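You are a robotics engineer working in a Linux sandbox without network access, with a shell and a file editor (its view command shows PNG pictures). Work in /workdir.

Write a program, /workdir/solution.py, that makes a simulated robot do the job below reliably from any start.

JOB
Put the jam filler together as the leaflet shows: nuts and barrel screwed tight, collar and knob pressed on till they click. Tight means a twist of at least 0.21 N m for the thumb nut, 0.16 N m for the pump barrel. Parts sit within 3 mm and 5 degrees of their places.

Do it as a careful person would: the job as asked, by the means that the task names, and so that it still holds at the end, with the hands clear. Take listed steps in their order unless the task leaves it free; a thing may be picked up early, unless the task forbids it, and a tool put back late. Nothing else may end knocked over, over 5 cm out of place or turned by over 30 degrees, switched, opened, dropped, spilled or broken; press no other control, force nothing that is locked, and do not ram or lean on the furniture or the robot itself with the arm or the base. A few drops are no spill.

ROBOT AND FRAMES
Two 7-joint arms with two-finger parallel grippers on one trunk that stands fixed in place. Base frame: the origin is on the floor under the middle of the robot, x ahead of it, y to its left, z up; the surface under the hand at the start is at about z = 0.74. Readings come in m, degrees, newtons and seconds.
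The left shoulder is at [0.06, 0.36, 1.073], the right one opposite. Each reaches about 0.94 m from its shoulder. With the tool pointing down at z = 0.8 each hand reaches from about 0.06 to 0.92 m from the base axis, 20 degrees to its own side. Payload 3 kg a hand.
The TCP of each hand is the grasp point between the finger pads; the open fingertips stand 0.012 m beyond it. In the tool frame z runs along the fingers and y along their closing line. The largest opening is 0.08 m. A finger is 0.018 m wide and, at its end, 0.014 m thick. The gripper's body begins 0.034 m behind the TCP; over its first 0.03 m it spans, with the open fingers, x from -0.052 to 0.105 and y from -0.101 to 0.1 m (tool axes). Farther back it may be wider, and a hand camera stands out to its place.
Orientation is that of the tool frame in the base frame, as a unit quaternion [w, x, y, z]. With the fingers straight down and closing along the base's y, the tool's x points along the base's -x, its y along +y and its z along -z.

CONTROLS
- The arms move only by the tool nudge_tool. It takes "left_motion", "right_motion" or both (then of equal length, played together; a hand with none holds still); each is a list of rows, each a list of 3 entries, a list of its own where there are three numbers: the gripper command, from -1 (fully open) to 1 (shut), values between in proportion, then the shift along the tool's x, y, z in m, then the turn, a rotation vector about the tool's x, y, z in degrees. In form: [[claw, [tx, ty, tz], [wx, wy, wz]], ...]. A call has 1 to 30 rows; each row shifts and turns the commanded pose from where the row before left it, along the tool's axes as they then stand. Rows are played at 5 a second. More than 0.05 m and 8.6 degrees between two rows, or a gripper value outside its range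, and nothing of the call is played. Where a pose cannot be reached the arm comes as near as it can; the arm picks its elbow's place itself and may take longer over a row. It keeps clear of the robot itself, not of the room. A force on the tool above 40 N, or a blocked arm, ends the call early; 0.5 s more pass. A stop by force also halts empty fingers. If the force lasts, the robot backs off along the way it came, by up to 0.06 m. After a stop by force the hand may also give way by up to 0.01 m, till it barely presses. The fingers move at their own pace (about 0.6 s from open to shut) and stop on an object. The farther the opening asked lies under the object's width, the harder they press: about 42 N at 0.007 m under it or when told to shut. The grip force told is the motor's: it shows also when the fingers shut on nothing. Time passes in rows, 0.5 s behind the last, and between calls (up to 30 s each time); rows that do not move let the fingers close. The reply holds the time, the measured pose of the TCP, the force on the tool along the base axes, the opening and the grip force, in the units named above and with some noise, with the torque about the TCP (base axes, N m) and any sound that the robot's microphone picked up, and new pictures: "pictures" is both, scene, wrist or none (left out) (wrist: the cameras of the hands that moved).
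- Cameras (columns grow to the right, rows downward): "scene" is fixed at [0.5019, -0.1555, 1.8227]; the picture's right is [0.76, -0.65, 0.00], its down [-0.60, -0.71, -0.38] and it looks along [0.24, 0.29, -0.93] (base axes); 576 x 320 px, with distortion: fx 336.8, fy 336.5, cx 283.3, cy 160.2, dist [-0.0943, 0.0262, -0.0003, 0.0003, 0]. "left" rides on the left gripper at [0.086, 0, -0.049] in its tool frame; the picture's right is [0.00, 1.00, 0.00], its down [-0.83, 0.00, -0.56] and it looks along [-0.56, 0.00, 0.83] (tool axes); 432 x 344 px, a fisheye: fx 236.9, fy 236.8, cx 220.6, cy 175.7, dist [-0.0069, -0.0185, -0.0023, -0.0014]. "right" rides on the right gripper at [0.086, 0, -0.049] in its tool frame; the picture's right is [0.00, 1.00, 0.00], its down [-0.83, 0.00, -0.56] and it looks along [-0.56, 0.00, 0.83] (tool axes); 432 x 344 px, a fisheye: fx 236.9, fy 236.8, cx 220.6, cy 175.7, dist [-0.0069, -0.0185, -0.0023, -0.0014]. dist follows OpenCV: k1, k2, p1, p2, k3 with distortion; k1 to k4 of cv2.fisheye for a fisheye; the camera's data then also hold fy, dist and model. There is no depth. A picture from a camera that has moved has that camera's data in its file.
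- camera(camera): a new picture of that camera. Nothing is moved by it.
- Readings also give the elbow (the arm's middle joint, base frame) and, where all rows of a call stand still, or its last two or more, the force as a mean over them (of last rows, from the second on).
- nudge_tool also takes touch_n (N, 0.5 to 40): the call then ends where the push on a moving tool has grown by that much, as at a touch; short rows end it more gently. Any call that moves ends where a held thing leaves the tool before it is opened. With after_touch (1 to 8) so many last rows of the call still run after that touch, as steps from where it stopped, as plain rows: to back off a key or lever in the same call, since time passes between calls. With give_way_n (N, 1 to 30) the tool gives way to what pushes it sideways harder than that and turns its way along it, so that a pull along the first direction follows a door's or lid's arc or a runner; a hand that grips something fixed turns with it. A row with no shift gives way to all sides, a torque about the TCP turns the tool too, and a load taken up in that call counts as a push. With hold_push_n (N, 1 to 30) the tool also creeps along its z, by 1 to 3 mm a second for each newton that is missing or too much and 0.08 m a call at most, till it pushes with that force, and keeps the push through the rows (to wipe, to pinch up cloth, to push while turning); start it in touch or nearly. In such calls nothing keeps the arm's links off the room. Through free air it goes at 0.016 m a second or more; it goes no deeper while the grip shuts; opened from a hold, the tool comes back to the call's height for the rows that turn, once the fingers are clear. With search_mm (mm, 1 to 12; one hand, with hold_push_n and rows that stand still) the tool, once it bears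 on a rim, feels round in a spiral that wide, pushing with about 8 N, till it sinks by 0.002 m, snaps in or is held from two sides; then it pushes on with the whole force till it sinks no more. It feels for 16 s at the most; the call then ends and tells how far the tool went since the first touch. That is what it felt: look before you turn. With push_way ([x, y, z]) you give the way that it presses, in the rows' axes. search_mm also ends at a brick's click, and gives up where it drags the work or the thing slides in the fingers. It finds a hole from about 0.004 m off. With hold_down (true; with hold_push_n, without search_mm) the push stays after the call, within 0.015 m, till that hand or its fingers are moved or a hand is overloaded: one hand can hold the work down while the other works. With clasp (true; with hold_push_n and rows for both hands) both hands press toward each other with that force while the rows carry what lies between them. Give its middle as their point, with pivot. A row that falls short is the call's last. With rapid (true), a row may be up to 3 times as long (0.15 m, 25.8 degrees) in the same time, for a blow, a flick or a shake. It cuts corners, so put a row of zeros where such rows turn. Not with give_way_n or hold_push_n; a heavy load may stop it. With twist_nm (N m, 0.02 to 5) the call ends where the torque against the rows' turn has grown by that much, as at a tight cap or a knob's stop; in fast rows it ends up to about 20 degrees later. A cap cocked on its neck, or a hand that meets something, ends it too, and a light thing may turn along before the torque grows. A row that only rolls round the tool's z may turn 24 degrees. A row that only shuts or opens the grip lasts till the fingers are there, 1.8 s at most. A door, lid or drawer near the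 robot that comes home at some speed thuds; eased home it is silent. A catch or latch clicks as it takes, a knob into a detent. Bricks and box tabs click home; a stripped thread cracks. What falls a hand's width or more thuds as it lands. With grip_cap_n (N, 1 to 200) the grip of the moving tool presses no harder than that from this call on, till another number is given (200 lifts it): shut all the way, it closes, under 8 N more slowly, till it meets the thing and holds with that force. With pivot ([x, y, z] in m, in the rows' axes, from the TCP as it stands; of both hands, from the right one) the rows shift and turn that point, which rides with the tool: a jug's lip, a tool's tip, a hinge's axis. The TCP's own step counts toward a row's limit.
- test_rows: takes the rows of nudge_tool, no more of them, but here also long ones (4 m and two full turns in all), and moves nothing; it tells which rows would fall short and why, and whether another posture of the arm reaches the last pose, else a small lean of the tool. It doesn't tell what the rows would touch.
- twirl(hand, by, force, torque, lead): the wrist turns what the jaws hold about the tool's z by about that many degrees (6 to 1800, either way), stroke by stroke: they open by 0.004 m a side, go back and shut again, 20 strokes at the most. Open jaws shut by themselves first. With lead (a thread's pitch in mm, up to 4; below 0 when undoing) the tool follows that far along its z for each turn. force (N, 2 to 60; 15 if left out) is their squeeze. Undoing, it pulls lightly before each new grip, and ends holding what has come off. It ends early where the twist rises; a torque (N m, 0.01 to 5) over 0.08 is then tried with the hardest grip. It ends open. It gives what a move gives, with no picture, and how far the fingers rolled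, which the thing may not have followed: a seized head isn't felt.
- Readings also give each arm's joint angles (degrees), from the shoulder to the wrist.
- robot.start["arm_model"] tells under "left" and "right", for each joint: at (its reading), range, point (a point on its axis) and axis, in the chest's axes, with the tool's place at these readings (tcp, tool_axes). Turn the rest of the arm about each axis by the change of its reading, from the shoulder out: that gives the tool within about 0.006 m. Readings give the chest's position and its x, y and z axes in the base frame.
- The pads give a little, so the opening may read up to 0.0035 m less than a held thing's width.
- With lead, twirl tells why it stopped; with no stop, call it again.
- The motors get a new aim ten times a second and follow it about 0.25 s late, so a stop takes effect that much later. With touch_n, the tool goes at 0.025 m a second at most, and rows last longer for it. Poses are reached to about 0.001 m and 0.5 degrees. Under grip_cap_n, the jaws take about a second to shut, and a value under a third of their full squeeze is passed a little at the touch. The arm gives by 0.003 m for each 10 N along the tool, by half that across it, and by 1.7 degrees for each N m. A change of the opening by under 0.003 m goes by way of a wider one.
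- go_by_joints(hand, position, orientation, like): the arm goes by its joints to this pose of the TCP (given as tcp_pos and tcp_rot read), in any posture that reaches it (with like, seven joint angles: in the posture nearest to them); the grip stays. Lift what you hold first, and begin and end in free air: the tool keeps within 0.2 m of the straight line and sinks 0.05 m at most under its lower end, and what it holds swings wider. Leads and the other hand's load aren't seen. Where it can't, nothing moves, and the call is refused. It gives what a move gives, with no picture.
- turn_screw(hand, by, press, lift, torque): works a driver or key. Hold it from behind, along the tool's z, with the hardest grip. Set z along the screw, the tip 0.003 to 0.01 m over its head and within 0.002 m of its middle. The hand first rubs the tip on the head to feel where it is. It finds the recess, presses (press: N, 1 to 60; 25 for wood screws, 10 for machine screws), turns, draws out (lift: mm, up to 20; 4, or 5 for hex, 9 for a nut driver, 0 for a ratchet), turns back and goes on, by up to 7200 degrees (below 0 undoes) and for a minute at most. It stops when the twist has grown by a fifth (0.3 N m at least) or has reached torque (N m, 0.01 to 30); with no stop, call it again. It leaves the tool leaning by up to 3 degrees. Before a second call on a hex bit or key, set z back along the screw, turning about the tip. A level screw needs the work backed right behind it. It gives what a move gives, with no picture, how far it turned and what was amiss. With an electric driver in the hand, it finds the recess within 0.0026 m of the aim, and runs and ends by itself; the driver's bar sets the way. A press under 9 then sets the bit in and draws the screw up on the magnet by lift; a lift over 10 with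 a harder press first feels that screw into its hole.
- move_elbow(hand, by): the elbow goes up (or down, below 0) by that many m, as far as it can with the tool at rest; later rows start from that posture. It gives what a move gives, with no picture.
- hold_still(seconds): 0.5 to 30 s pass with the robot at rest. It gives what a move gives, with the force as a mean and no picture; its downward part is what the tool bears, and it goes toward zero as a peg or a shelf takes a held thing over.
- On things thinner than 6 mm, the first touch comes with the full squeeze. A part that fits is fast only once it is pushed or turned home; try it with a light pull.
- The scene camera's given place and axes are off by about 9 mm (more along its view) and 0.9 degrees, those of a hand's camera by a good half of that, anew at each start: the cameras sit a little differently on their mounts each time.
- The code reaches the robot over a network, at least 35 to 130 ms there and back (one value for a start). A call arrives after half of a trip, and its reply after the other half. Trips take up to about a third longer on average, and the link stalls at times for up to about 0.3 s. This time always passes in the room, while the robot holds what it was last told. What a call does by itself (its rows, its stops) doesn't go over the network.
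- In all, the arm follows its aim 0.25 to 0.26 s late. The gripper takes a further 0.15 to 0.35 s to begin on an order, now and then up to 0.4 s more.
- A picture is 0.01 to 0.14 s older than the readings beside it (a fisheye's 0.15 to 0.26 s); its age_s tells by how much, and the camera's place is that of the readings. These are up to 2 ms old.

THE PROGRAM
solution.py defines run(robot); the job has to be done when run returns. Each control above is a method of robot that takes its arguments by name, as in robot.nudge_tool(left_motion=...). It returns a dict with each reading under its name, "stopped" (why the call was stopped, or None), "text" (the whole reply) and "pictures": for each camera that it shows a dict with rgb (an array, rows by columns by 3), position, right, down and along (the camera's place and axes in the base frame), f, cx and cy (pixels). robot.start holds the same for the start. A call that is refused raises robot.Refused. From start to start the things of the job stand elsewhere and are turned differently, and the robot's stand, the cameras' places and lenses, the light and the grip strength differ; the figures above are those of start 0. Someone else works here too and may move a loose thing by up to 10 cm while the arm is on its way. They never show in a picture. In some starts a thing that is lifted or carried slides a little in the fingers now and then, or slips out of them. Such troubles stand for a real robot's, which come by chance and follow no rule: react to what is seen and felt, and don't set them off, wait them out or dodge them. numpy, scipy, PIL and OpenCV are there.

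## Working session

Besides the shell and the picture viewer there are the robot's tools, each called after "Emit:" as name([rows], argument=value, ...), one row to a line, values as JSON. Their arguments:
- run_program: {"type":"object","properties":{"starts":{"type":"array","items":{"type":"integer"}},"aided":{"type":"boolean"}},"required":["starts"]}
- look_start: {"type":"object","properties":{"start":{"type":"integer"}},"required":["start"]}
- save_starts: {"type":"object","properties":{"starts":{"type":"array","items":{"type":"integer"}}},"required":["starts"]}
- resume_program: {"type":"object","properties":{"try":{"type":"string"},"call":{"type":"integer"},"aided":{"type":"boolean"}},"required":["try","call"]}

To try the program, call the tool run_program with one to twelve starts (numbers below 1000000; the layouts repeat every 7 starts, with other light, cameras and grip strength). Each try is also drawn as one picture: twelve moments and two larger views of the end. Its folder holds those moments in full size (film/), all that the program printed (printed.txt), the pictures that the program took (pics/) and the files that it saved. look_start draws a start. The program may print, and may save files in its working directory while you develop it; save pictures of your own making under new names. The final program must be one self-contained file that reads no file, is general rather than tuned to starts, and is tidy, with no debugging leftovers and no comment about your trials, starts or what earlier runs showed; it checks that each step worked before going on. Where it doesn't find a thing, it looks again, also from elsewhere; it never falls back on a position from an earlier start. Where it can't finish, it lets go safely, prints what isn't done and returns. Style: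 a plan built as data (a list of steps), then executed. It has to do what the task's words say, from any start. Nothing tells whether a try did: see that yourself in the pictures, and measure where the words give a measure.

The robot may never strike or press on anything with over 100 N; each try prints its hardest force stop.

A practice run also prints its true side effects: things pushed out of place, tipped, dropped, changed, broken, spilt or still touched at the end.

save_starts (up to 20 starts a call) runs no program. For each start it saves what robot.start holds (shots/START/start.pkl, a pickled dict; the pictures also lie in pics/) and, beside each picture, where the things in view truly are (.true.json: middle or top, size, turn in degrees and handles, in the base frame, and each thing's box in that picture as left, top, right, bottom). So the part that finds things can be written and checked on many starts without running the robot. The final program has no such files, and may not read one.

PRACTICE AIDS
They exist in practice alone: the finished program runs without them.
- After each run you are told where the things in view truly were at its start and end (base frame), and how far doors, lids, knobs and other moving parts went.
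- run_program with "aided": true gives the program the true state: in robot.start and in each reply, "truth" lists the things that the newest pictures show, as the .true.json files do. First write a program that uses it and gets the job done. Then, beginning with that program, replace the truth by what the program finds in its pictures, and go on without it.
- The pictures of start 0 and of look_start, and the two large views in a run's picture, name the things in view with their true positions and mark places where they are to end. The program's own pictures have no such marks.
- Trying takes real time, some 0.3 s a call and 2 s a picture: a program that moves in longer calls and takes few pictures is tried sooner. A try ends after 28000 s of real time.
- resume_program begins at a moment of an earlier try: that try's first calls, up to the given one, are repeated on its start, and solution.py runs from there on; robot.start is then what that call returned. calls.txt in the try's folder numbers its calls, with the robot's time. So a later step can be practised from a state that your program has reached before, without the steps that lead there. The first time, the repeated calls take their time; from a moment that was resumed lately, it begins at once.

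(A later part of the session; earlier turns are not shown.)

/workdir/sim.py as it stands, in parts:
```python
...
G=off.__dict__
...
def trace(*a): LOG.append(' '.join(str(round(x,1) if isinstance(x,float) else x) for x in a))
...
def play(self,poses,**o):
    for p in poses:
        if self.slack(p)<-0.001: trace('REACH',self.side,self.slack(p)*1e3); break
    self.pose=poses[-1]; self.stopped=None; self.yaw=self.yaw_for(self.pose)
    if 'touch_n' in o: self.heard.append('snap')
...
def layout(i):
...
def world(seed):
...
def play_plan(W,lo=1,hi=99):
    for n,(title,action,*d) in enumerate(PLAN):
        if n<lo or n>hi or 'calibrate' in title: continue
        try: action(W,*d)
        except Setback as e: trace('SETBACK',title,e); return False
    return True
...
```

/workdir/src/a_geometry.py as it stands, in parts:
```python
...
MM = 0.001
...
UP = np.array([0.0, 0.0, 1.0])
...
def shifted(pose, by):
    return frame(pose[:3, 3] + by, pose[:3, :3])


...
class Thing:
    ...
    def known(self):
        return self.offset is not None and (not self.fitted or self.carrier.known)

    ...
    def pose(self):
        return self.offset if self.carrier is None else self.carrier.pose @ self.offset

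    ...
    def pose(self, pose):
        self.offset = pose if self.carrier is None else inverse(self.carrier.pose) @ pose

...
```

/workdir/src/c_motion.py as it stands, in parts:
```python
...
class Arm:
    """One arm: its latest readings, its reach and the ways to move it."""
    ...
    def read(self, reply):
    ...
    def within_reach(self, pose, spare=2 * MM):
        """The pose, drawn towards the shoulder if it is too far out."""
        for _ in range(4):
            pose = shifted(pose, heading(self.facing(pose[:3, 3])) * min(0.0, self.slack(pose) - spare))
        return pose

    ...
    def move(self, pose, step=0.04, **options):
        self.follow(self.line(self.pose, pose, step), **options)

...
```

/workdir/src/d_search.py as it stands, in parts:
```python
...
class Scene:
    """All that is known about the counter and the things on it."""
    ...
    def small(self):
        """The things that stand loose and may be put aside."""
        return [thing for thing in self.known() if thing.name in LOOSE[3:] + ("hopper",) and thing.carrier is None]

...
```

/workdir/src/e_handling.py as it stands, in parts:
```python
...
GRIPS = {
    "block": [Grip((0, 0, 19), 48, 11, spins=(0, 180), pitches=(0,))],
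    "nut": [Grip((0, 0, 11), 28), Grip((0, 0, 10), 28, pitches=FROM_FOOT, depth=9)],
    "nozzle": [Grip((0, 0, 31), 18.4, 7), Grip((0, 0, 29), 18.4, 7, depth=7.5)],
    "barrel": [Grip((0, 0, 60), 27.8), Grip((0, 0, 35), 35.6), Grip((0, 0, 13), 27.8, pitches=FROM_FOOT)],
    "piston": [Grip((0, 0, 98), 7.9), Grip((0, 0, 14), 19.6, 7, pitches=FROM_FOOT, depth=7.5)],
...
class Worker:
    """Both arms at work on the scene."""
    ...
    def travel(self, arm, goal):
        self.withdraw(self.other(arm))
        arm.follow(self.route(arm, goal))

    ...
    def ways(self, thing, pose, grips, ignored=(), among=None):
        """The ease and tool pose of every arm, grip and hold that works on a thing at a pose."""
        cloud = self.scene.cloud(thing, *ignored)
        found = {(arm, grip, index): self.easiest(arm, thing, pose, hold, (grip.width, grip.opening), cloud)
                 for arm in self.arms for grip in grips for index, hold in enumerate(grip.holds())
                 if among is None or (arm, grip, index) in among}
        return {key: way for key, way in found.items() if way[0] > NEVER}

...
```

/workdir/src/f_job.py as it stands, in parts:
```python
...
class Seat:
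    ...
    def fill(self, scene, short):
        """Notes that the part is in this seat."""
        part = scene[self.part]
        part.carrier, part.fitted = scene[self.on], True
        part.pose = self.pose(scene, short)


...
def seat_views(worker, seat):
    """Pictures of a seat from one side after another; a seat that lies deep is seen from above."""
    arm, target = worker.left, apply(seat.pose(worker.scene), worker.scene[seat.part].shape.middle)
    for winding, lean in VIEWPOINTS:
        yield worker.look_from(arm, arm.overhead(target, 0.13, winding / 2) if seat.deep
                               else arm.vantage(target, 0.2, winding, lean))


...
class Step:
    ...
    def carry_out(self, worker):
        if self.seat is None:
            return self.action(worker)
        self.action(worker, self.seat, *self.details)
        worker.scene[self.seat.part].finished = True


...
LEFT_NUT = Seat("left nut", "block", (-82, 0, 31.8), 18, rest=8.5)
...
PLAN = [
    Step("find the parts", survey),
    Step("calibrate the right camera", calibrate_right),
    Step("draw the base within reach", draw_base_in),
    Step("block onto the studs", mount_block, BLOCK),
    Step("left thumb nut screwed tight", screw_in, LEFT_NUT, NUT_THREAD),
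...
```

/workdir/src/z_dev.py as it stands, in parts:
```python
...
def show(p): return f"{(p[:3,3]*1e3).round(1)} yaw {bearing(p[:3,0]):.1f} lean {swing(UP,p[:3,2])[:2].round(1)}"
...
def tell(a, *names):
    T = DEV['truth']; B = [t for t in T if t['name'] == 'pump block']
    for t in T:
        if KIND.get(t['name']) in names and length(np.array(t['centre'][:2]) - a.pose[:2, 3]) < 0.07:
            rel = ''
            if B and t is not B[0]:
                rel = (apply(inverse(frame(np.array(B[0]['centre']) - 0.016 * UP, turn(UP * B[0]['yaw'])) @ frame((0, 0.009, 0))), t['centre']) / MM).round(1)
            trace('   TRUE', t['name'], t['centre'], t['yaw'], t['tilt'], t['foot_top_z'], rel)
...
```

```bash
cd /workdir && cat src/z_dev.py build.py sim.py off.py lg ed.py h1.py h2.py o4.py exp/drops.py
```

```text
# ---------------------------------------------------------------- development aids
import pickle, base64, time, traceback
np.set_printoptions(suppress=True, precision=4, linewidth=250)
KIND = {'filler base':'base','pump block':'block','jam nozzle':'nozzle','valve cage':'cage','valve ball':'ball','jam hopper':'hopper','hopper lid':'lid','piston':'piston','thumb nut':'nut','pump barrel':'barrel','barrel collar':'collar','pump knob':'knob','draining board':'board'}
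DEV = {'calls': 0, 'time': 0.0, 'truth': [], 'pics': 0, 'worker': None, 'step': 0, 'shots': []}
def trace(*a):
    with open('log.txt', 'a') as f:
        print(f"{DEV['time']:6.1f}", *[round(x, 3) if isinstance(x, float) else x for x in a], file=f)
def show(p): return f"{(p[:3,3]*1e3).round(1)} yaw {bearing(p[:3,0]):.1f} lean {swing(UP,p[:3,2])[:2].round(1)}"
def log(tag, thing, pose, quality, picture):
    mid = apply(pose, thing.shape.middle)
    c = [t for t in DEV['truth'] if KIND.get(t['name']) == thing.kind]
    e = ''
    if c:
        t = min(c, key=lambda t: length(t['centre'] - mid)); e = f"err {((mid - t['centre'])*1e3).round(1)} tyaw {t['yaw']} ttilt {t['tilt']}"
    d = ((pose[:3,3]-thing.place)*1e3).round(1) if thing.known else ''
    if tag != 'weigh' and (tag != 'found' or quality > 0.4):
        trace('  ', tag, thing.name, f"q {quality:.2f} pic {getattr(picture,'number',None)}", show(pose), 'd', d, e)
def state_of(w):
    cname = lambda c: None if c is None else getattr(c, 'name', None) or c.side
    return {'things': {n: (cname(t.carrier), None if t.offset is None else t.offset.tolist(), t.fitted) for n, t in w.scene.things.items()},
            'arms': {a.side: (a.mount.tolist(), a.claw, cname(a.load)) for a in w.arms}, 'front': w.scene.front, 'step': DEV['step'], 'calls': DEV['calls']}
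def restore(w, s):
    by = {**w.scene.things, 'left': w.left, 'right': w.right, None: None}
    for n, (c, o, f) in s['things'].items():
        t = w.scene[n]; t.carrier, t.offset, t.fitted = by[c], None if o is None else np.array(o), f
    for a in w.arms:
        m, a.claw, l = s['arms'][a.side]; a.mount, a.load = np.array(m), by[l]
    w.scene.front = s['front']; DEV['calls'] = s['calls']; DEV['step'] = s['step']
def mark(w, name):
    if not DEV.get('fresh'): w.left.pause()
    open(f"state_{DEV['step']}{name and '_'+name}.txt", 'w').write(repr(state_of(w)))
    trace('MARK', DEV['step'], name, 'call', DEV['calls'])
class Stop(Exception): pass
def prepare(w, done):
    DEV['worker'] = w
    if STATE:
        restore(w, STATE)
    for n, s in enumerate(PLAN):
        if n < DEV['step'] or n in SKIP:
            done.add(s)
            if s.seat: w.scene[s.seat.part].finished = True
    if 'experiment' in globals():
        experiment(w); raise Stop()
def begin(w, number, title):
    if number > LAST: raise Stop()
    DEV['step'] = number
    trace('=====', number, title); mark(w, '')
_look = Arm.look
def look(self):
    p = _look(self); p.number = DEV['pics']; DEV['pics'] += 1
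    w = DEV['worker']
    pickle.dump({'side': self.side, 'pose': self.pose, 'opening': self.opening, 'state': state_of(w), 'data': {**DEV['data'], 'rgb': cv2.imencode('.png', DEV['data']['rgb'])[1]}, 'truth': DEV['truth']}, open(f'p{p.number}.pkl', 'wb'))
    return p
Arm.look = look
class Logged:
    def __init__(s, robot): s.r = robot; s.start = robot.start; s.Refused = robot.Refused
    def __getattr__(s, name):
        def call(**k):
            if DEV['time'] > DEV.get('limit', 2600): raise Stop()
            r = getattr(s.r, name)(**k); DEV['calls'] += 1
            if r.get('truth'): DEV['truth'] = r['truth']
            if name == 'camera':
                DEV['data'] = r['pictures'][k['camera']]; return r
            if name == 'test_rows': return r
            if name == 'hold_still' and k['seconds'] == 0.5: DEV['time'] = r['time']; return r
            DEV['time'] = r['time']
            h = k.get('hand') or ('right' if 'right_motion' in k else 'left')
            if name == 'hold_still': h = DEV.get('hand', h)
            DEV['hand'] = h
            rows = k.get(h + '_motion', [])
            opts = {a: np.round(b, 2).tolist() for a, b in k.items() if 'motion' not in a and a != 'hand'}
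            extra = [l for l in r['text'].split('\n') if l.strip() and not l.startswith(('time', 'left_', 'right_', 'chest', 'left joints', 'right joints'))]
            q = r[h + '_tcp_rot']; y, l = split(frame(axes=Rotation.from_quat([q[1], q[2], q[3], q[0]]).as_matrix()), 0)
            trace(f"#{DEV['calls']}", h[0], name if name != 'nudge_tool' else len(rows), opts or '', (np.array(r[h + '_tcp_pos']) * 1e3).round(1), f"y{y:.1f} t{length(l):.1f}", 'F', *r[h + '_force'], 'M', *r[h + '_moment'], 'w', round(r[h + '_grip_width'] * 1e3, 1), r[h + '_grasp_force'], *extra)
            return r
        return call
_run = run
def run(robot):
    t0 = time.time()
    try: _run(robot)
    except Stop: print('stop')
    except Exception:
        trace(traceback.format_exc()); print(traceback.format_exc()[-600:])
    print('step', DEV['step'], 'time', DEV['time'], 'pics', DEV['pics'], 'real', round(time.time() - t0))
def tell(a, *names):
    T = DEV['truth']; B = [t for t in T if t['name'] == 'pump block']
    for t in T:
        if KIND.get(t['name']) in names and length(np.array(t['centre'][:2]) - a.pose[:2, 3]) < 0.07:
            rel = ''
            if B and t is not B[0]:
                rel = (apply(inverse(frame(np.array(B[0]['centre']) - 0.016 * UP, turn(UP * B[0]['yaw'])) @ frame((0, 0.009, 0))), t['centre']) / MM).round(1)
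            trace('   TRUE', t['name'], t['centre'], t['yaw'], t['tilt'], t['foot_top_z'], rel)
def roll(a, by, step=12, **k):
    n = int(abs(by) / step + 0.99)
    a.call('nudge_tool', **{a.side + '_motion': [[a.claw, [0, 0, 0], [0, 0, by / n]]] * n}, **k)
"""build.py final | dev [--state file] [--last n] [--exp file]"""
import sys,glob,argparse
a=argparse.ArgumentParser(); a.add_argument('mode'); a.add_argument('--state'); a.add_argument('--last',type=int,default=99); a.add_argument('--exp'); a.add_argument('--skip',default=''); a=a.parse_args()
src=''.join(open(f).read() for f in sorted(glob.glob('/workdir/src/[a-y]_*.py')))
if a.mode=='final':
    src='\n'.join(l for l in src.split('\n') if not l.rstrip().endswith('#DEV'))
else:
    src+=open('/workdir/src/z_dev.py').read()
    st=open(a.state).read() if a.state else 'None'
    src+=f"\nSTATE = {st}\nLAST = {a.last}\nSKIP = [{a.skip}]\n"
    if a.state: print('resume at call',eval(st)['calls'])
    if a.exp: src+=open(a.exp).read()
compile(src,'solution.py','exec'); open('/workdir/solution.py','w').write(src)
"""planning without physics or vision: python3 sim.py first last [v]"""
import off
from off import *
G=off.__dict__
LOG=[]
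def trace(*a): LOG.append(' '.join(str(round(x,1) if isinstance(x,float) else x) for x in a))
G['trace']=trace; G['tell']=lambda *a:None; G['DEV']={}
def play(self,poses,**o):
    for p in poses:
        if self.slack(p)<-0.001: trace('REACH',self.side,self.slack(p)*1e3); break
    self.pose=poses[-1]; self.stopped=None; self.yaw=self.yaw_for(self.pose)
    if 'touch_n' in o: self.heard.append('snap')
Arm.play=play; Arm.call=lambda self,c,**k:setattr(self,'stopped','t' if c=='twirl' else None); Arm.look=lambda s:None
def grip(self,o): self.opening=o or self.next_width
Arm.grip=grip
_seize=Worker.seize
def seize(self,arm,thing,g,hold):
    arm.next_width=g.width*MM; arm.opening=g.opening*MM; _seize(self,arm,thing,g,hold)
Worker.seize=seize; Worker.examine=lambda *a:None
Scene.confirm=lambda *a:True; Scene.find=lambda *a:True
G['holds_twist']=lambda *a:True
def insp(w,arm,seat,short): w.scene[seat.part].pose=seat.pose(w.scene,short)
G['inspect']=insp
def layout(i):
    L={}; nuts=[]
    for t in truths(i):
        k=KIND.get(t['name'])
        if k in('base','board','block','lid','cage','collar','knob'): L[k]=(*t['centre'][:2],t['yaw'])
        if k=='nut' and all(length(np.subtract(t['centre'][:2],n[:2]))>0.01 for n in nuts): nuts.append((*t['centre'][:2],0))
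    L.setdefault('board',(0.798,-0.126,-87))
    nuts.sort(); L['right nut'],L['left nut']=nuts[:2]
    return L
LAY=[layout(i) for i in range(7)]
def world(seed):
    rng=np.random.default_rng(seed); W=Worker(FakeRobot(seed%7)); sc=W.scene; sc.front=0.545
    for n in LOOSE:
        t=sc[n]; A=np.array([l[n] for l in LAY]); lo,hi=A.min(0),A.max(0); pad=(hi-lo)*0.15
        for _ in range(500):
            x,y,yaw=LAY[seed][n] if seed<7 else rng.uniform(lo-pad,hi+pad)
            pose=rested(t.shape,np.array([x,y,TABLE]),yaw)
            if seed<7 or (clearance(t.shape,pose,sc.cloud())>0.012 and sc.vacant(t,pose) and apply(pose,t.shape.corners)[:,0].min()>0.56): break
        t.pose=pose
    for n,h in RACK.items(): sc[n].pose=sc['board'].pose@h
    return W
def play_plan(W,lo=1,hi=99):
    for n,(title,action,*d) in enumerate(PLAN):
        if n<lo or n>hi or 'calibrate' in title: continue
        try: action(W,*d)
        except Setback as e: trace('SETBACK',title,e); return False
    return True
if __name__=='__main__':
  for seed in range(int(sys.argv[1]),int(sys.argv[2])+1):
    LOG.clear(); t0=time.time(); W=world(seed); ok=play_plan(W)
    print(seed,ok,round(time.time()-t0),'; '.join(l.replace('choose ','') for l in LOG if len(sys.argv)>3 and not l.startswith(('felt','tow')) or l.startswith(('SETB','REACH','stop','aside'))),flush=True)
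"""offline helpers: load program parts and old pictures"""
import glob, pickle, json, sys, time
import numpy as np, cv2
np.set_printoptions(suppress=True,precision=4,linewidth=200)
def log(*a,**k): pass
def trace(*a,**k): pass
for f in ['a_geometry','b_vision','c_motion','d_search','e_handling','f_job']:
    try: src=open(f'/workdir/src/{f}.py').read()
    except FileNotFoundError: continue
    exec(compile(src,f'/workdir/src/{f}.py','exec'))
from geo import save, grid, pk
class FakeArm:
    def __init__(s,mount=None): s.mount=np.eye(4) if mount is None else mount
def qpose(r,h):
    q=r[h+'_tcp_rot']; return frame(r[h+'_tcp_pos'],Rotation.from_quat([q[1],q[2],q[3],q[0]]).as_matrix())
def oldpic(run,n,arm,h='left'):
    d=pk(glob.glob(f'/workdir/runs/{run}_*/{n}.pkl')[0]); r=d['last']
    p=Picture(d['pic'],arm,[(hand_shapes(r[h+'_grip_width'])[0],qpose(r,h))]); p.raw=d['pic']['rgb']; return p
def overlay(pic,items,size=480,pad=15,others=(),whole=False):
    U=[]
    for shape,pose in items:
        for t,X,px,n in outline(shape,pose,pic,others,2): U.append(px)
    U=np.vstack(U) if U else np.array([[0,0],[432,344.]]); lo,hi=U.min(0),U.max(0)
    if whole: lo,hi=np.array([15,0]),np.array([417,344])
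    m=(lo+hi)/2; half=(hi-lo).max()/2+pad; k=size/2/half
    M=np.array([[-k,0,size/2+k*m[0]],[0,-k,size/2+k*m[1]]]); im=cv2.warpAffine(pic.raw,M,(size,size),flags=cv2.INTER_CUBIC)
    for q in U@M[:,:2].T+M[:,2]: cv2.circle(im,tuple((q*16).astype(int)),10,(0,255,255),-1,cv2.LINE_AA,4)
    return im
def flat(x,y,yaw,z=0.74): return frame([x,y,z],turn(UP*yaw))
def show(p): return f"{(p[:3,3]*1e3).round(2)} yaw {bearing(p[:3,0]):.2f} lean {swing(UP,p[:3,2])[:2].round(2)}"
def truths(s):
    T={}
    for f in sorted(glob.glob(f'/workdir/shots/{s%7}/pics/*.true.json')+glob.glob(f'/workdir/shots/{s%7+7}/pics/*.true.json')):
        for t in json.load(open(f))['things']: T[(t['name'],tuple(t['centre']))]=t
    return list(T.values())
KIND={'filler base':'base','pump block':'block','jam nozzle':'nozzle','valve cage':'cage','valve ball':'ball','jam hopper':'hopper','hopper lid':'lid','piston':'piston','thumb nut':'nut','pump barrel':'barrel','barrel collar':'collar','pump knob':'knob','draining board':'board'}
def terr(thing,T):
    c=[t for t in T if KIND.get(t['name'])==thing.kind]
    if not c or not thing.known: return None
    t=min(c,key=lambda t:length(t['centre']-thing.middle)); return (thing.middle-t['centre'])*1e3,t
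class FakeRobot:
    def __init__(s,i): s.start=pk(f'/workdir/shots/{i}/start.pkl')
def rundir(run,start=None): return sorted(glob.glob(f"/workdir/runs/{int(run):03d}_start{'*' if start is None else start}"))[0]
def shot(d,n):
    """picture n of a try, with the worker as it was then"""
    s=pk(f'{d}/p{n}.pkl'); W=Worker(FakeRobot(0)); st=s['state']
    by={**W.scene.things,'left':W.left,'right':W.right,None:None}
    for k,(c,o,f) in st['things'].items():
        t=W.scene[k]; t.carrier,t.offset,t.fitted=by[c],None if o is None else np.array(o),f
    for a in W.arms:
        m,a.claw,l=st['arms'][a.side]; a.mount,a.load=np.array(m),by[l]
    W.scene.front=st['front']
    arm=by[s['side']]; arm.pose,arm.opening=s['pose'],s['opening']
    data={**s['data'],'rgb':cv2.imdecode(s['data']['rgb'],1)}
    p=Picture(data,arm,[(arm.fingers,arm.pose),(PALM,arm.pose)]); p.raw=data['rgb']; p.truth=s['truth']; p.W=W
    return p
def sheet(d,ns,name='a',cols=4,lines=True,k=1.0):
    ims=[]
    for n in ns:
        p=shot(d,n); sc=p.W.scene; im=cv2.resize(np.ascontiguousarray(p.raw[::-1,::-1]),None,fx=k,fy=k,interpolation=cv2.INTER_CUBIC)
        if lines:
            for t in sc.known():
                for _,X,px,_n in outline(t.shape,t.pose,p,sc.screens(t),4):
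                    for q in (np.array([431,343])-px+.5)*k-.5: cv2.circle(im,tuple((q*16).astype(int)),8,(0,255,255),-1,cv2.LINE_AA,4)
        cv2.putText(im,str(n),(4,16),0,0.6,(255,255,0),2); ims.append(im)
    save(name,grid(ims,cols))
#!/bin/bash
# lg run start [from-regex] : brief log ; V=1 for all calls, G=regex to keep
f=$(ls -d /workdir/runs/$(printf %03d $((10#$1)))_start$2)/log.txt
if [ -n "$3" ]; then cmd="sed -n /$3/,\$p"; else cmd=cat; fi
if [ -n "$V" ]; then $cmd $f | grep -v ' found '; else $cmd $f | grep -v ' found \|MARK\|confirm.*q 0.[89]\|confirm.*q 1.0' | awk '!/ #[0-9]+ / || /stopped|sound|click|twirl|search|hold_push|thud|hold_still|twist/'; fi | sed "s/stopped in row \([0-9]*\) ([a-z]* hand): the force on the tool changed by as much as was asked.*/TOUCH\1/; s/ lean \[0\. 0\.\]//; s/'push_way[^]]*\], //; s/, 'push_way[^]]*\]//; s/hold_push_n/hp/; s/the [a-z]* tool went since the first touch/went/; s/stopped in row [0-9]* ([a-z]* hand): it sank and bears again, or is held from two sides/SANK/; s/; the commanded pose is now[^;.]*//; s/the twist at the wrist rose to the torque asked for/TWIST/; s/, array([^)]*))/)/; s/\(\.[0-9][0-9]\)[0-9][0-9][0-9][0-9]*/\1/g; s/'//g; s/  */ /g" | grep -E "${G:-.}" | cut -c1-${W:-220}
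def sub(f,*pairs):
    p=f'/workdir/src/{f}' ; import glob; p=glob.glob(p+'*')[0]; s=open(p).read()
    for a,b in zip(pairs[::2],pairs[1::2]):
        assert s.count(a)==1,(f,s.count(a),a[:70]); s=s.replace(a,b)
    open(p,'w').write(s)
def between(f,a,b,new):
    import glob; p=glob.glob(f'/workdir/src/{f}*')[0]; s=open(p).read()
    assert s.count(a)==1,(f,s.count(a),a); i=s.index(a); j=len(s) if b is None else s.index(b,i+1)
    open(p,'w').write(s[:i]+new+s[j:])
from off import *
import re
def drops(run=21):
    out=[]
    for d in sorted(glob.glob(f'/workdir/runs/{run:03d}_start*')):
        for l in open(d+'/log.txt'):
            m=re.match(r'\s*[\d.]+ DROP (.*?) (\d+) \[(.*?)\]',l)
            if m: out.append((d,m[1],int(m[2]),np.array(m[3].split(),float)))
    return out
if __name__=='__main__':
    ims=[]
    for d,name,n,near in drops():
        p=shot(d,n+1); kind=name.split()[-1]
        T=[t for t in p.truth if KIND.get(t['name'])==kind and (t['tilt']>5 or t['centre'][2]>0.755 and kind=='nut')]
        for t in T[-1:]:
            for k in (0,1):
                p=shot(d,n+k); c=p.project(np.array(t['centre'])); h=max(25,0.7*max(t['size'])/p.pixel_size(np.array(t['centre'])))
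                s=200/2/h; M=np.array([[-s,0,100+s*c[0]],[0,-s,100+s*c[1]]]); im=cv2.warpAffine(p.raw,M,(200,200),flags=cv2.INTER_CUBIC)
                cv2.putText(im,f"{d[-1]} {n+k} t{t['tilt']}",(2,14),0,0.45,(255,255,0),1); ims.append(im)
    save('a',grid(ims,8))
import os; os.environ['OMP_NUM_THREADS']=os.environ['OPENBLAS_NUM_THREADS']='1'
from h1 import *
import off
cv2.setNumThreads(1)
def one(a):
    d,name,n,near=a
    P=[shot(d,n+k) for k in range(3)]; W=P[-1].W; t=W.scene[name]; t0=time.time()
    T=[x for p in P for x in p.truth]
    for o in W.scene.things.values():
        if not o.known and o is not t:
            c=[x for x in T if KIND.get(x['name'])==o.kind and x['tilt']<3]
            if c and o.kind!='nut': o.pose=shifted(frame(),np.array(c[0]['centre'])-o.shape.middle)
    L=W.scene.hunt(t,P,near); q,pose=L[0]
    mid=apply(pose,t.shape.middle); c=min([x for x in T if KIND.get(x['name'])==t.kind],key=lambda x:length(x['centre']-mid))
    alt=max([qq for qq,pp in L if length(apply(pp,t.shape.middle)-mid)>0.015]+[0]); alt2=max([qq for qq,pp in L if length(apply(pp,t.shape.middle)-mid)<0.015 and pp[:3,2]@pose[:3,2]<0.8]+[0])
    return f"{d[-1]} {name} {n} q {q:.2f} else {alt:.2f} other {alt2:.2f} err {((mid-c['centre'])*1e3).round(1)} tilt {tilt_of(pose):.0f}/{c['tilt']} {time.time()-t0:.0f}s"
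if __name__=='__main__':
    from multiprocessing import Pool
    D=[x for x in drops(int(sys.argv[1])) if len(sys.argv)<3 or re.search(sys.argv[2],f'{x[0][-1]} {x[1]}')]
    for r in Pool(2).imap(one,D): print(r,flush=True)
from off import *
def load(d,n):
    st=eval(open(f'{d}/state_{n}.txt').read()); W=Worker(FakeRobot(0))
    by={**W.scene.things,'left':W.left,'right':W.right,None:None}
    for k,(c,o,f) in st['things'].items():
        t=W.scene[k]; t.carrier,t.offset,t.fitted=by[c],None if o is None else np.array(o),f
    for a in W.arms:
        m,a.claw,l=st['arms'][a.side]; a.mount,a.load=np.array(m),by[l]
    W.scene.front=st['front']; return W
def why(W,thing,goal,grip):
    cloud=W.scene.cloud(thing)
    for arm in W.arms:
        for hold in grip.holds():
            e=[W.easiest(arm,thing,p,hold,o,cloud) for p,o in((thing.pose,grip.opening),(goal,grip.opening-6))]
            if max(e[0][0],e[1][0])>NEVER: print(arm.side,round(length(swing(-UP,hold[:3,2]))*np.sign(hold[0,2])),[ (round(x,1),round(arm.winding(t))) for x,t in e])
if __name__=='__main__':
  for s in (13,5):
    W=load(rundir(19,s),17); sc=W.scene
    for t in sc.known(): print(t.name,show(t.pose),end='; ')
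    print(); why(W,sc['ball'],BALL.pose(sc,34),GRIPS['ball'])

def experiment(w):
    L, R, sc = w.left, w.right, w.scene
    rng = np.random.default_rng(int(abs(L.pose[0, 3]) * 1e4 + abs(R.pose[1, 3]) * 1e5))
    P = np.array([0.6, 0, 1.02])
    for a in (90, 45):
        tl = frame(P, turn([-a, 0, 0]) @ tool_axes(0)); tr = frame(P, turn([a, 0, 0]) @ tool_axes(90))
        if a == 45:
            tl = frame(P, turn([-a, 0, 0]) @ tool_axes(-90)); tr = tr @ frame((0, 0, -0.012)); tr = frame(tr[:3, 3] + (0, -0.02, 0.02), tr[:3, :3])
        try:
            L.claw = 1 - 28 / 40; R.claw = 1 - 46 / 40
            if a == 45: L.claw = R.claw = 0.3; tl = tl @ frame((0, 0, -0.01))
            R.play(R.line(R.pose, tr @ frame((0, 0, -0.15)))); L.play(L.line(L.pose, tl)); R.play(R.line(R.pose, tr, 0.01))
            trace('MEET', a, apart(L.pose, tl), apart(R.pose, tr), turn_of(inverse(tl) @ L.pose), turn_of(inverse(tr) @ R.pose))
            R.look(); L.look()
            R.play(R.line(R.pose, tr @ frame((0, 0, -0.15)), 0.02))
            L.play(L.line(L.pose, L.rest)); R.play(R.line(R.pose, R.rest))
        except Setback as e: trace('SETBACK', e)
    L.grip(0.08); R.grip(0.08)
    survey(w); calibrate_on_base(w, R)
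    for name in ('left nozzle', 'right nozzle', 'hopper', 'ball', 'barrel', 'piston', 'knob', 'collar', 'cage', 'left nut', 'right nut', 'lid'):
        t = sc[name]
        try:
            c = w.choose(t, t.pose, [replace(GRIPS[t.kind][0], pitches=(0, 10, 20, 30))])
            if c is None: trace('SKIP', name); continue
            arm, grip, hold = c
            w.pick(arm, t, grip, hold)
            up = shifted(arm.pose, UP * rng.uniform(0.05, 0.1))
            way = unit(np.array([0.7, 0.17, 0]) - arm.pose[:3, 3] * (1, 1, 0))
            poses = [arm.within_reach(p) for p in arm.line(arm.pose, up, 0.025) + arm.line(up, shifted(up, way * 0.12))]
            k = len(poses) - int(rng.integers(3, 7))
            steps = [inverse(b) @ a for b, a in zip([arm.pose] + poses, poses)]
            arm.call('nudge_tool', **{arm.side + '_motion': [[1 if i < k else -0.5, s[:3, 3].tolist(), turn_of(s).tolist()] for i, s in enumerate(steps)]})
            old = t.middle - arm.pose[:3, 3] + up[:3, 3]
            t.lose(); arm.load = None; arm.claw = -1
            near = np.r_[old[:2], TABLE]
            n0 = DEV['pics']
            for wi, le in ((0, 0), (-80, 15), (60, 15)): w.view(arm, near, 0.26, wi, le)
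            trace('DROP', name, n0, near, k, len(poses), [(x['centre'], x['yaw'], x['tilt']) for x in DEV['truth'] if KIND.get(x['name']) == t.kind])
        except Setback as e:
            trace('SETBACK', name, e); w.recover()
```

```bash
cd /workdir && python3 - <<'E'
s=open('off.py').read()
s=s.replace("def trace(*a,**k): pass\n","def trace(*a,**k): pass\ndef tell(*a,**k): pass\nDEV={'truth':[]}\n",1)
s=s.replace("p.truth=s['truth']; p.W=W","p.truth=s['truth']; p.W=W; p.number=n")
open('off.py','w').write(s)
s=open('sim.py').read()
a=s.index("Arm.play=play;"); b=s.index("def layout(i)")
s=s[:a]+'''class Pic: number=0
Arm.play=play; Arm.call=lambda self,c,**k:setattr(self,'stopped','torque asked' if c=='twirl' else None); Arm.look=lambda s:Pic()
def grip(self,o): self.opening=o or self.next_width
Arm.grip=grip
def shut_on(arm,thing,g): arm.opening=g.width*MM
Worker.shut_on=staticmethod(shut_on)
_seize=Worker.seize
def seize(self,arm,thing,g,hold):
    arm.opening=g.opening*MM; _seize(self,arm,thing,g,hold)
Worker.seize=seize
def deliver(self,arm,tool):
    self.travel(arm, arm.within_reach(shifted(tool, 0.03 * UP), 3 * MM)); arm.move(arm.within_reach(tool, MM), 0.012); return Pic(),Pic()
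Worker.deliver=deliver
Scene.confirm=lambda *a:True; Scene.find=lambda *a:True
def insp(w,seat,short,pictures):
    next(seat_views(w,seat)) if not pictures else 0
    seat.fill(w.scene,short)
G['inspect']=insp
def feel(self,pose,force,step=0):
    if force==4 and step==4*MM: self.play([pose]); return False
    self.play([pose],touch_n=1); return True
Arm.feel=feel
'''+s[b:]
a=s.index("def play_plan"); b=s.index("if __name__")
s=s[:a]+'''def play_plan(W,lo=2,hi=99):
    for n,step in enumerate(PLAN):
        if n<lo or n>hi: continue
        try: step.carry_out(W)
        except Setback as e: trace('SETBACK',step.title,e); return False
    return True
'''+s[b:]
s=s.replace("import off\n","import os; os.environ['OMP_NUM_THREADS']=os.environ['OPENBLAS_NUM_THREADS']='1'\nimport off\n",1)
open('sim.py','w').write(s)
E
(timeout 550 python3 sim.py 0 3 v > tmp/s1.txt 2>&1 &) ; timeout 550 python3 sim.py 4 6 v > tmp/s2.txt 2>&1; sleep 20; cat tmp/s1.txt tmp/s2.txt
```

```text
0 True 132 aside right nut [0.647 0.26  0.74 ] [0.605  0.3424 0.74  ]; right nut left 0 45.9 -5 0 0; base left 0 47.6 -81 0 0; aside collar [0.611 0.09  0.74 ] [ 0.595  -0.0476  0.74  ]; collar right 0 49.9 -7 0 0; base left 0 48.9 -39 0 0; base left 0 48.3 -56 0 0; block left 0 47.2 -21 10 10; aside lid [0.679 0.439 0.74 ] [0.6199 0.5424 0.74  ]; lid left 0 49.9 4 0 0; block left 0 42.0 -112 0 0; left nut left 0 44.7 16 0 0; left nut left 0 50.0 1 0 0; right nut left 0 41.8 -13 0 0; right nut left 0 46.9 -3 0 0; left nozzle right 0 41.6 21 10 10; right nozzle right 0 42.6 16 20 20; barrel right 0 45.7 -15 20 20; aside hopper [ 0.8492 -0.2303  0.746 ] [ 0.618  -0.2576  0.74  ]; hopper right 0 49.8 5 0 0; barrel left 0 49.8 -5 0 0; piston right 0 45.9 4 20 20; collar left 0 39.8 7 0 0; knob left 0 49.9 -4 0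 0; cage left 0 43.7 2 10 10; stopover ball 0 [ 0.645  -0.0356  0.74  ] 49.9; ball right 0 47.9 -36 0 0; ball left 0 43.5 4 10 10; hopper left 0 49.1 -55 0 0; lid left 0 47.9 -3 10 10
1 False 42 base left 0 45.3 -69 10 10; base left 0 48.0 -69 0 0; block left 0 47.9 -24 0 0; block left 0 41.9 -116 0 0; aside cage [0.775 0.49  0.74 ] [0.775  0.5942 0.74  ]; cage left 0 49.9 1 0 0; stopover left nut 0 False -inf; SETBACK left thumb nut screwed tight no hand can take the left nut to its place
2 True 109 aside right nut [0.658 0.296 0.74 ] [0.615  0.3474 0.74  ]; right nut left 0 45.9 6 0 0; base left 1 31.3 -70 20 20; base left 0 48.7 -44 0 0; block left 0 49.9 2 0 0; block left 0 42.4 -91 0 0; left nut left 0 44.9 0 0 0; left nut left 0 49.9 3 0 0; right nut left 0 41.2 -14 0 0; right nut left 0 47.0 -1 0 0; left nozzle right 0 46.5 25 10 10; right nozzle right 0 38.3 20 10 10; barrel right 0 43.8 -12 30 30; aside hopper [ 0.8628 -0.1967  0.746 ] [ 0.628  -0.2126  0.74  ]; hopper right 0 49.3 40 0 0; barrel left 0 49.9 -3 0 0; piston right 0 43.8 8 30 30; collar left 0 38.5 -36 0 0; knob left 0 48.9 -68 0 0; cage left 0 43.6 6 10 10; stopover ball 0 [ 0.645  -0.0306  0.74  ] 49.9; ball right 0 48.0 -31 0 0; ball left 0 43.4 4 10 10; hopper left 0 49.5 -27 0 0; lid left 0 49.9 1 0 0
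4 True 86 base left 0 43.1 -75 20 20; base left 0 47.8 -73 0 0; block left 0 49.8 -8 0 0; block left 0 42.1 -101 0 0; left nut left 0 47.9 2 0 0; left nut left 0 49.8 -5 0 0; right nut left 0 44.0 -58 0 0; right nut right 0 47.0 5 0 0; left nozzle right 0 46.5 18 10 10; right nozzle right 0 42.5 13 20 20; barrel right 0 43.7 -18 20 20; aside hopper [ 0.8756 -0.2318  0.746 ] [ 0.638  -0.2338  0.74  ]; hopper right 0 49.2 -52 0 0; barrel left 0 49.9 4 0 0; piston right 0 43.9 1 30 30; collar left 0 39.7 14 0 0; knob left 0 49.5 -20 0 0; cage left 0 43.8 -1 10 10; stopover ball 0 [ 0.625  -0.0438  0.74  ] 49.9; ball right 0 48.1 -24 0 0; ball left 0 43.5 6 10 10; hopper left 0 49.0 -57 0 0; lid left 0 50.0 -2 0 0
5 True 132 aside right nut [0.691 0.272 0.74 ] [0.595  0.3225 0.74  ]; right nut left 0 45.8 -7 0 0; base left 1 32.1 -65 20 20; aside collar [0.648 0.027 0.74 ] [ 0.685  -0.0375  0.74  ]; collar left 0 49.9 -2 0 0; base left 0 48.9 -39 0 0; base left 0 48.3 -56 0 0; aside left nut [0.804 0.485 0.74 ] [0.725  0.5025 0.74  ]; left nut left 0 42.6 5 0 0; block left 0 35.9 -3 20 20; block left 0 42.3 -95 0 0; left nut left 0 41.7 18 0 0; left nut left 0 50.0 1 0 0; right nut left 0 38.9 4 0 0; right nut left 0 46.9 -3 0 0; left nozzle right 0 38.5 44 20 20; right nozzle right 0 43.8 41 10 10; barrel right 0 43.9 7 30 30; aside hopper [ 0.8469 -0.2159  0.746 ] [ 0.688  -0.3175  0.74  ]; hopper right 0 49.8 14 0 0; barrel left 0 49.8 -5 0 0; piston right 0 39.2 -5 50 50; collar left 0 37.0 2 10 10; knob left 0 49.9 0 0 0; cage left 0 43.7 -2 10 10; stopover ball 0 [ 0.665  -0.0255  0.74  ] 49.9; ball right 0 48.4 -9 0 0; ball left 0 43.5 3 10 10; hopper right 0 47.3 0 10 10; lid left 0 49.9 3 0 0
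6 True 118 base left 0 45.3 -68 10 10; base left 0 47.9 -72 0 0; aside left nut [0.783 0.364 0.74 ] [0.745  0.3585 0.74  ]; left nut left 0 46.0 0 0 0; block left 0 49.9 -3 0 0; block left 0 42.2 -96 0 0; aside right nut [0.781 0.441 0.74 ] [0.695  0.5485 0.74  ]; right nut left 0 39.6 -6 0 0; left nut left 0 41.9 0 0 0; left nut left 0 49.9 -5 0 0; right nut left 0 38.9 -2 0 0; right nut left 0 46.8 -7 0 0; left nozzle right 0 29.7 -133 30 30; right nozzle right 0 43.6 44 10 10; barrel right 0 43.8 -5 30 30; aside hopper [ 0.8489 -0.2375  0.746 ] [ 0.718  -0.3415  0.74  ]; hopper right 0 49.8 -6 0 0; barrel left 0 49.9 4 0 0; piston right 0 36.8 -2 50 50; collar left 0 39.6 -20 0 0; knob left 0 49.9 1 0 0; cage left 0 43.7 6 10 10; stopover ball 0 [ 0.635  -0.1595  0.74  ] 49.9; ball right 0 48.1 -20 0 0; ball left 0 42.4 -78 10 10; hopper right 0 47.5 6 10 10; lid left 0 49.9 -6 0 0
```

```bash
cd /workdir && cat tmp/s1.txt | tail -1 | cut -c1-1500; cat > o7.py <<'E'
from sim import *
W=world(1); play_plan(W,2,3); sc=W.scene
for t in sc.known(): print(t.name,show(t.pose))
t=sc['left nut']; g=GRIPS['nut']
here=W.ways(t,t.pose,g); print('here',[(k[0].side,g.index(k[1]),k[1].pitches[k[2]],round(v[0],1)) for k,v in here.items()])
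here=W.ways(t,t.pose,g,sc.small()); print('here free',[(k[0].side,g.index(k[1]),k[1].pitches[k[2]],round(v[0],1)) for k,v in here.items()])
there=W.ways(t,LEFT_NUT.pose(sc,8.5),g); print('there',[(k[0].side,g.index(k[1]),k[1].pitches[k[2]],round(v[0],1)) for k,v in there.items()])
E
python3 o7.py; for s in 23 25; do G='choose|stop|aside|=====' ./lg 20 $s | tail -22; done
```

```text
3 True 112 base left 0 47.5 -86 0 0; base left 0 48.6 -47 0 0; aside left nut [0.827 0.455 0.74 ] [0.725  0.5594 0.74  ]; left nut left 0 45.4 -37 0 0; aside right nut [0.823 0.393 0.74 ] [0.725  0.3694 0.74  ]; right nut left 0 43.0 -2 0 0; block left 0 46.4 -12 10 10; block left 0 42.1 -104 0 0; left nut left 0 42.0 -2 0 0; left nut left 0 50.0 1 0 0; right nut left 0 38.1 14 0 0; right nut left 0 46.9 -3 0 0; left nozzle right 0 36.6 27 10 10; right nozzle right 0 42.5 23 20 20; barrel right 0 45.8 -9 20 20; aside hopper [ 0.8428 -0.1647  0.746 ] [ 0.618  -0.2506  0.74  ]; hopper right 0 49.6 -27 0 0; barrel left 0 49.8 -6 0 0; piston right 0 43.9 -5 30 30; collar left 0 39.8 -4 0 0; knob left 0 49.9 -1 0 0; cage left 0 43.2 36 10 10; stopover ball 0 [ 0.645  -0.0286  0.74  ] 49.9; ball right 0 48.2 17 0 0; ball left 0 43.5 4 10 10; hopper left 0 49.1 45 0 0; lid left 0 49.9 -5 0 0
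base [670.35 169.88 740.  ] yaw -73.11 lean [0. 0.]
board [ 798. -126.  740.] yaw -87.00 lean [0. 0.]
block [694.27 177.14 779.5 ] yaw -73.11 lean [0. 0.]
lid [672. 452. 740.] yaw -77.00 lean [0. 0.]
cage [775.  594.2 740. ] yaw 0.00 lean [0. 0.]
collar [586.   6. 740.] yaw -89.00 lean [0. 0.]
knob [640. -87. 740.] yaw -95.00 lean [0. 0.]
left nut [877. 343. 740.] yaw 0.00 lean [0. 0.]
right nut [700. 338. 740.] yaw 0.00 lean [0. 0.]
left nozzle [789.56 -41.33 762.  ] yaw -42.00 lean [  4.71 -89.88]
right nozzle [ 793.22 -111.23  762.  ] yaw -42.00 lean [  4.71 -89.88]
barrel [851.62 -98.16 746.  ] yaw -87.00 lean [0. 0.]
piston [848.21 -33.24 746.  ] yaw -87.00 lean [0. 0.]
hopper [ 841.61 -193.81  746.  ] yaw -87.00 lean [0. 0.]
ball [ 745.   -203.88  750.  ] yaw -87.00 lean [0. 0.]
here []
here free []
there [('left', 0, -50, np.float64(19.6)), ('left', 0, -40, np.float64(20.9)), ('left', 0, -30, np.float64(21.9)), ('left', 0, -20, np.float64(22.9)), ('left', 0, -10, np.float64(23.9)), ('left', 0, 0, np.float64(24.9)), ('left', 0, 10, np.float64(23.9)), ('left', 0, 20, np.float64(22.9)), ('left', 0, 30, np.float64(21.9)), ('left', 0, 40, np.float64(20.9)), ('left', 0, 50, np.float64(19.9)), ('right', 0, -50, np.float64(18.0)), ('right', 0, -40, np.float64(19.0)), ('right', 0, -30, np.float64(19.7)), ('right', 0, 30, np.float64(22.0)), ('right', 0, 40, np.float64(21.0)), ('right', 0, 50, np.float64(19.8))]
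 925.6 choose hopper right 0 49.324 40 0 0
 979.0 ===== 12 pump barrel tight
 980.7 choose barrel left 0 49.911 -3 0 0
1072.4 #357 l twirl {by: 1440, force: 15, torque: 0.08, lead: 1.5} [716.1 142.6 857.7] y-123.2 t0.3 F -0.5 0.0 0.0 M 0.02 -0.02 -0.01 w 43.7 0.0 fingers rolled: 946.0 strokes: 8 stopped: TWIST
1091.9 #363 l twirl {by: 90, force: 15, torque: 0.12, lead: 1.5} [715.9 143.1 856.8] y-8.8 t0.3 F -0.2 -0.2 -0.4 M 0.0 -0.01 0.0 w 43.6 0.0 fingers rolled: 0.0 strokes: 2 stopped: TWIST
1109.3 #369 l twirl {by: 90, force: 15, torque: 0.17, lead: 1.5} [716.3 142.8 858. ] y-8.9 t0.2 F -0.4 0.3 -0.5 M 0.0 0.0 -0.05 w 42.6 0.0 fingers rolled: 0.0 strokes: 2 stopped: TWIST
1127.2 #375 l twirl {by: 90, force: 15, torque: 0.22, lead: 1.5} [716.4 143. 856.8] y-12.2 t0.3 F 0.0 0.5 -0.4 M 0.0 0.03 -0.05 w 41.9 0.0 fingers rolled: 2.0 strokes: 2 stopped: TWIST
1144.2 #381 l twirl {by: 90, force: 15, torque: 0.27, lead: 1.5} [716.4 143. 856.9] y-15.5 t0.3 F -0.4 0.2 -0.5 M 0.02 0.02 0.0 w 42.3 0.0 fingers rolled: 2.0 strokes: 2 stopped: TWIST
1169.4 ===== 13 piston into the barrel
1171.3 choose piston right 0 43.714 -7 30 30
1226.1 ===== 14 collar pressed onto the barrel
1228.3 choose collar left 0 39.303 -44 0 0
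1268.8 ===== 15 knob pressed onto the rod
1270.5 choose knob left 0 49.296 -44 0 0
1302.7 ===== 16 valve cage into the blue ring
1304.5 choose cage left 0 43.693 0 10 10
1338.4 ===== 17 valve ball into the cage
1340.3 choose ball right 0 37.229 59 30 30
1390.9 ===== 18 hopper over the cage
1392.8 choose hopper left 0 49.779 -11 0 0
1435.0 ===== 19 lid onto the hopper
1437.3 choose lid left 0 49.881 1 0 0
 811.1 aside hopper [ 0.8745 -0.2345 0.746 ] [ 0.635 -0.236 0.74 ]
 811.1 choose hopper right 0 49.194 -52 0 0
 860.8 ===== 12 pump barrel tight
 862.5 choose barrel left 0 49.872 4 0 0
 983.4 #330 l twirl {by: 1440, force: 15, torque: 0.08, lead: 1.5} [711.1 145.3 858.6] y-117.7 t0.7 F 0.3 -0.3 0.0 M 0.01 0.0 0.01 w 42.2 0.0 fingers rolled: 406.0 strokes: 5 stopped: TWIST
1003.7 #337 l twirl {by: 90, force: 15, torque: 0.12, lead: 1.5} [711.7 145.7 856.5] y-9.2 t0.1 F -0.3 0.4 0.1 M 0.01 0.02 -0.01 w 43.2 0.1 fingers rolled: 0.0 strokes: 2 stopped: TWIST
1021.5 #343 l twirl {by: 90, force: 15, torque: 0.17, lead: 1.5} [711.9 145.7 856.7] y-11.8 t0.1 F -0.5 0.6 -0.3 M 0.01 0.0 0.02 w 42.2 0.2 fingers rolled: 1.0 strokes: 2 stopped: TWIST
1037.8 #349 l twirl {by: 90, force: 15, torque: 0.22, lead: 1.5} [712. 145.5 856.9] y-15.3 t0.2 F 0.6 -0.2 0.1 M -0.02 0.02 0.01 w 42.2 0.0 fingers rolled: 2.0 strokes: 2 stopped: TWIST
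1084.4 ===== 13 piston into the barrel
1086.3 choose piston right 0 43.867 1 30 30
1126.4 ===== 14 collar pressed onto the barrel
1128.8 choose collar left 0 39.925 1 0 0
1173.7 ===== 15 knob pressed onto the rod
1175.5 choose knob left 0 49.544 -27 0 0
1206.2 ===== 16 valve cage into the blue ring
1208.0 choose cage left 0 43.796 3 10 10
1248.5 ===== 17 valve ball into the cage
1250.3 choose ball right 0 31.829 81 40 40
1301.4 ===== 18 hopper over the cage
1304.3 choose hopper left 0 48.95 -57 0 0
1337.6 ===== 19 lid onto the hopper
1339.9 choose lid left 0 49.952 -1 0 0
```

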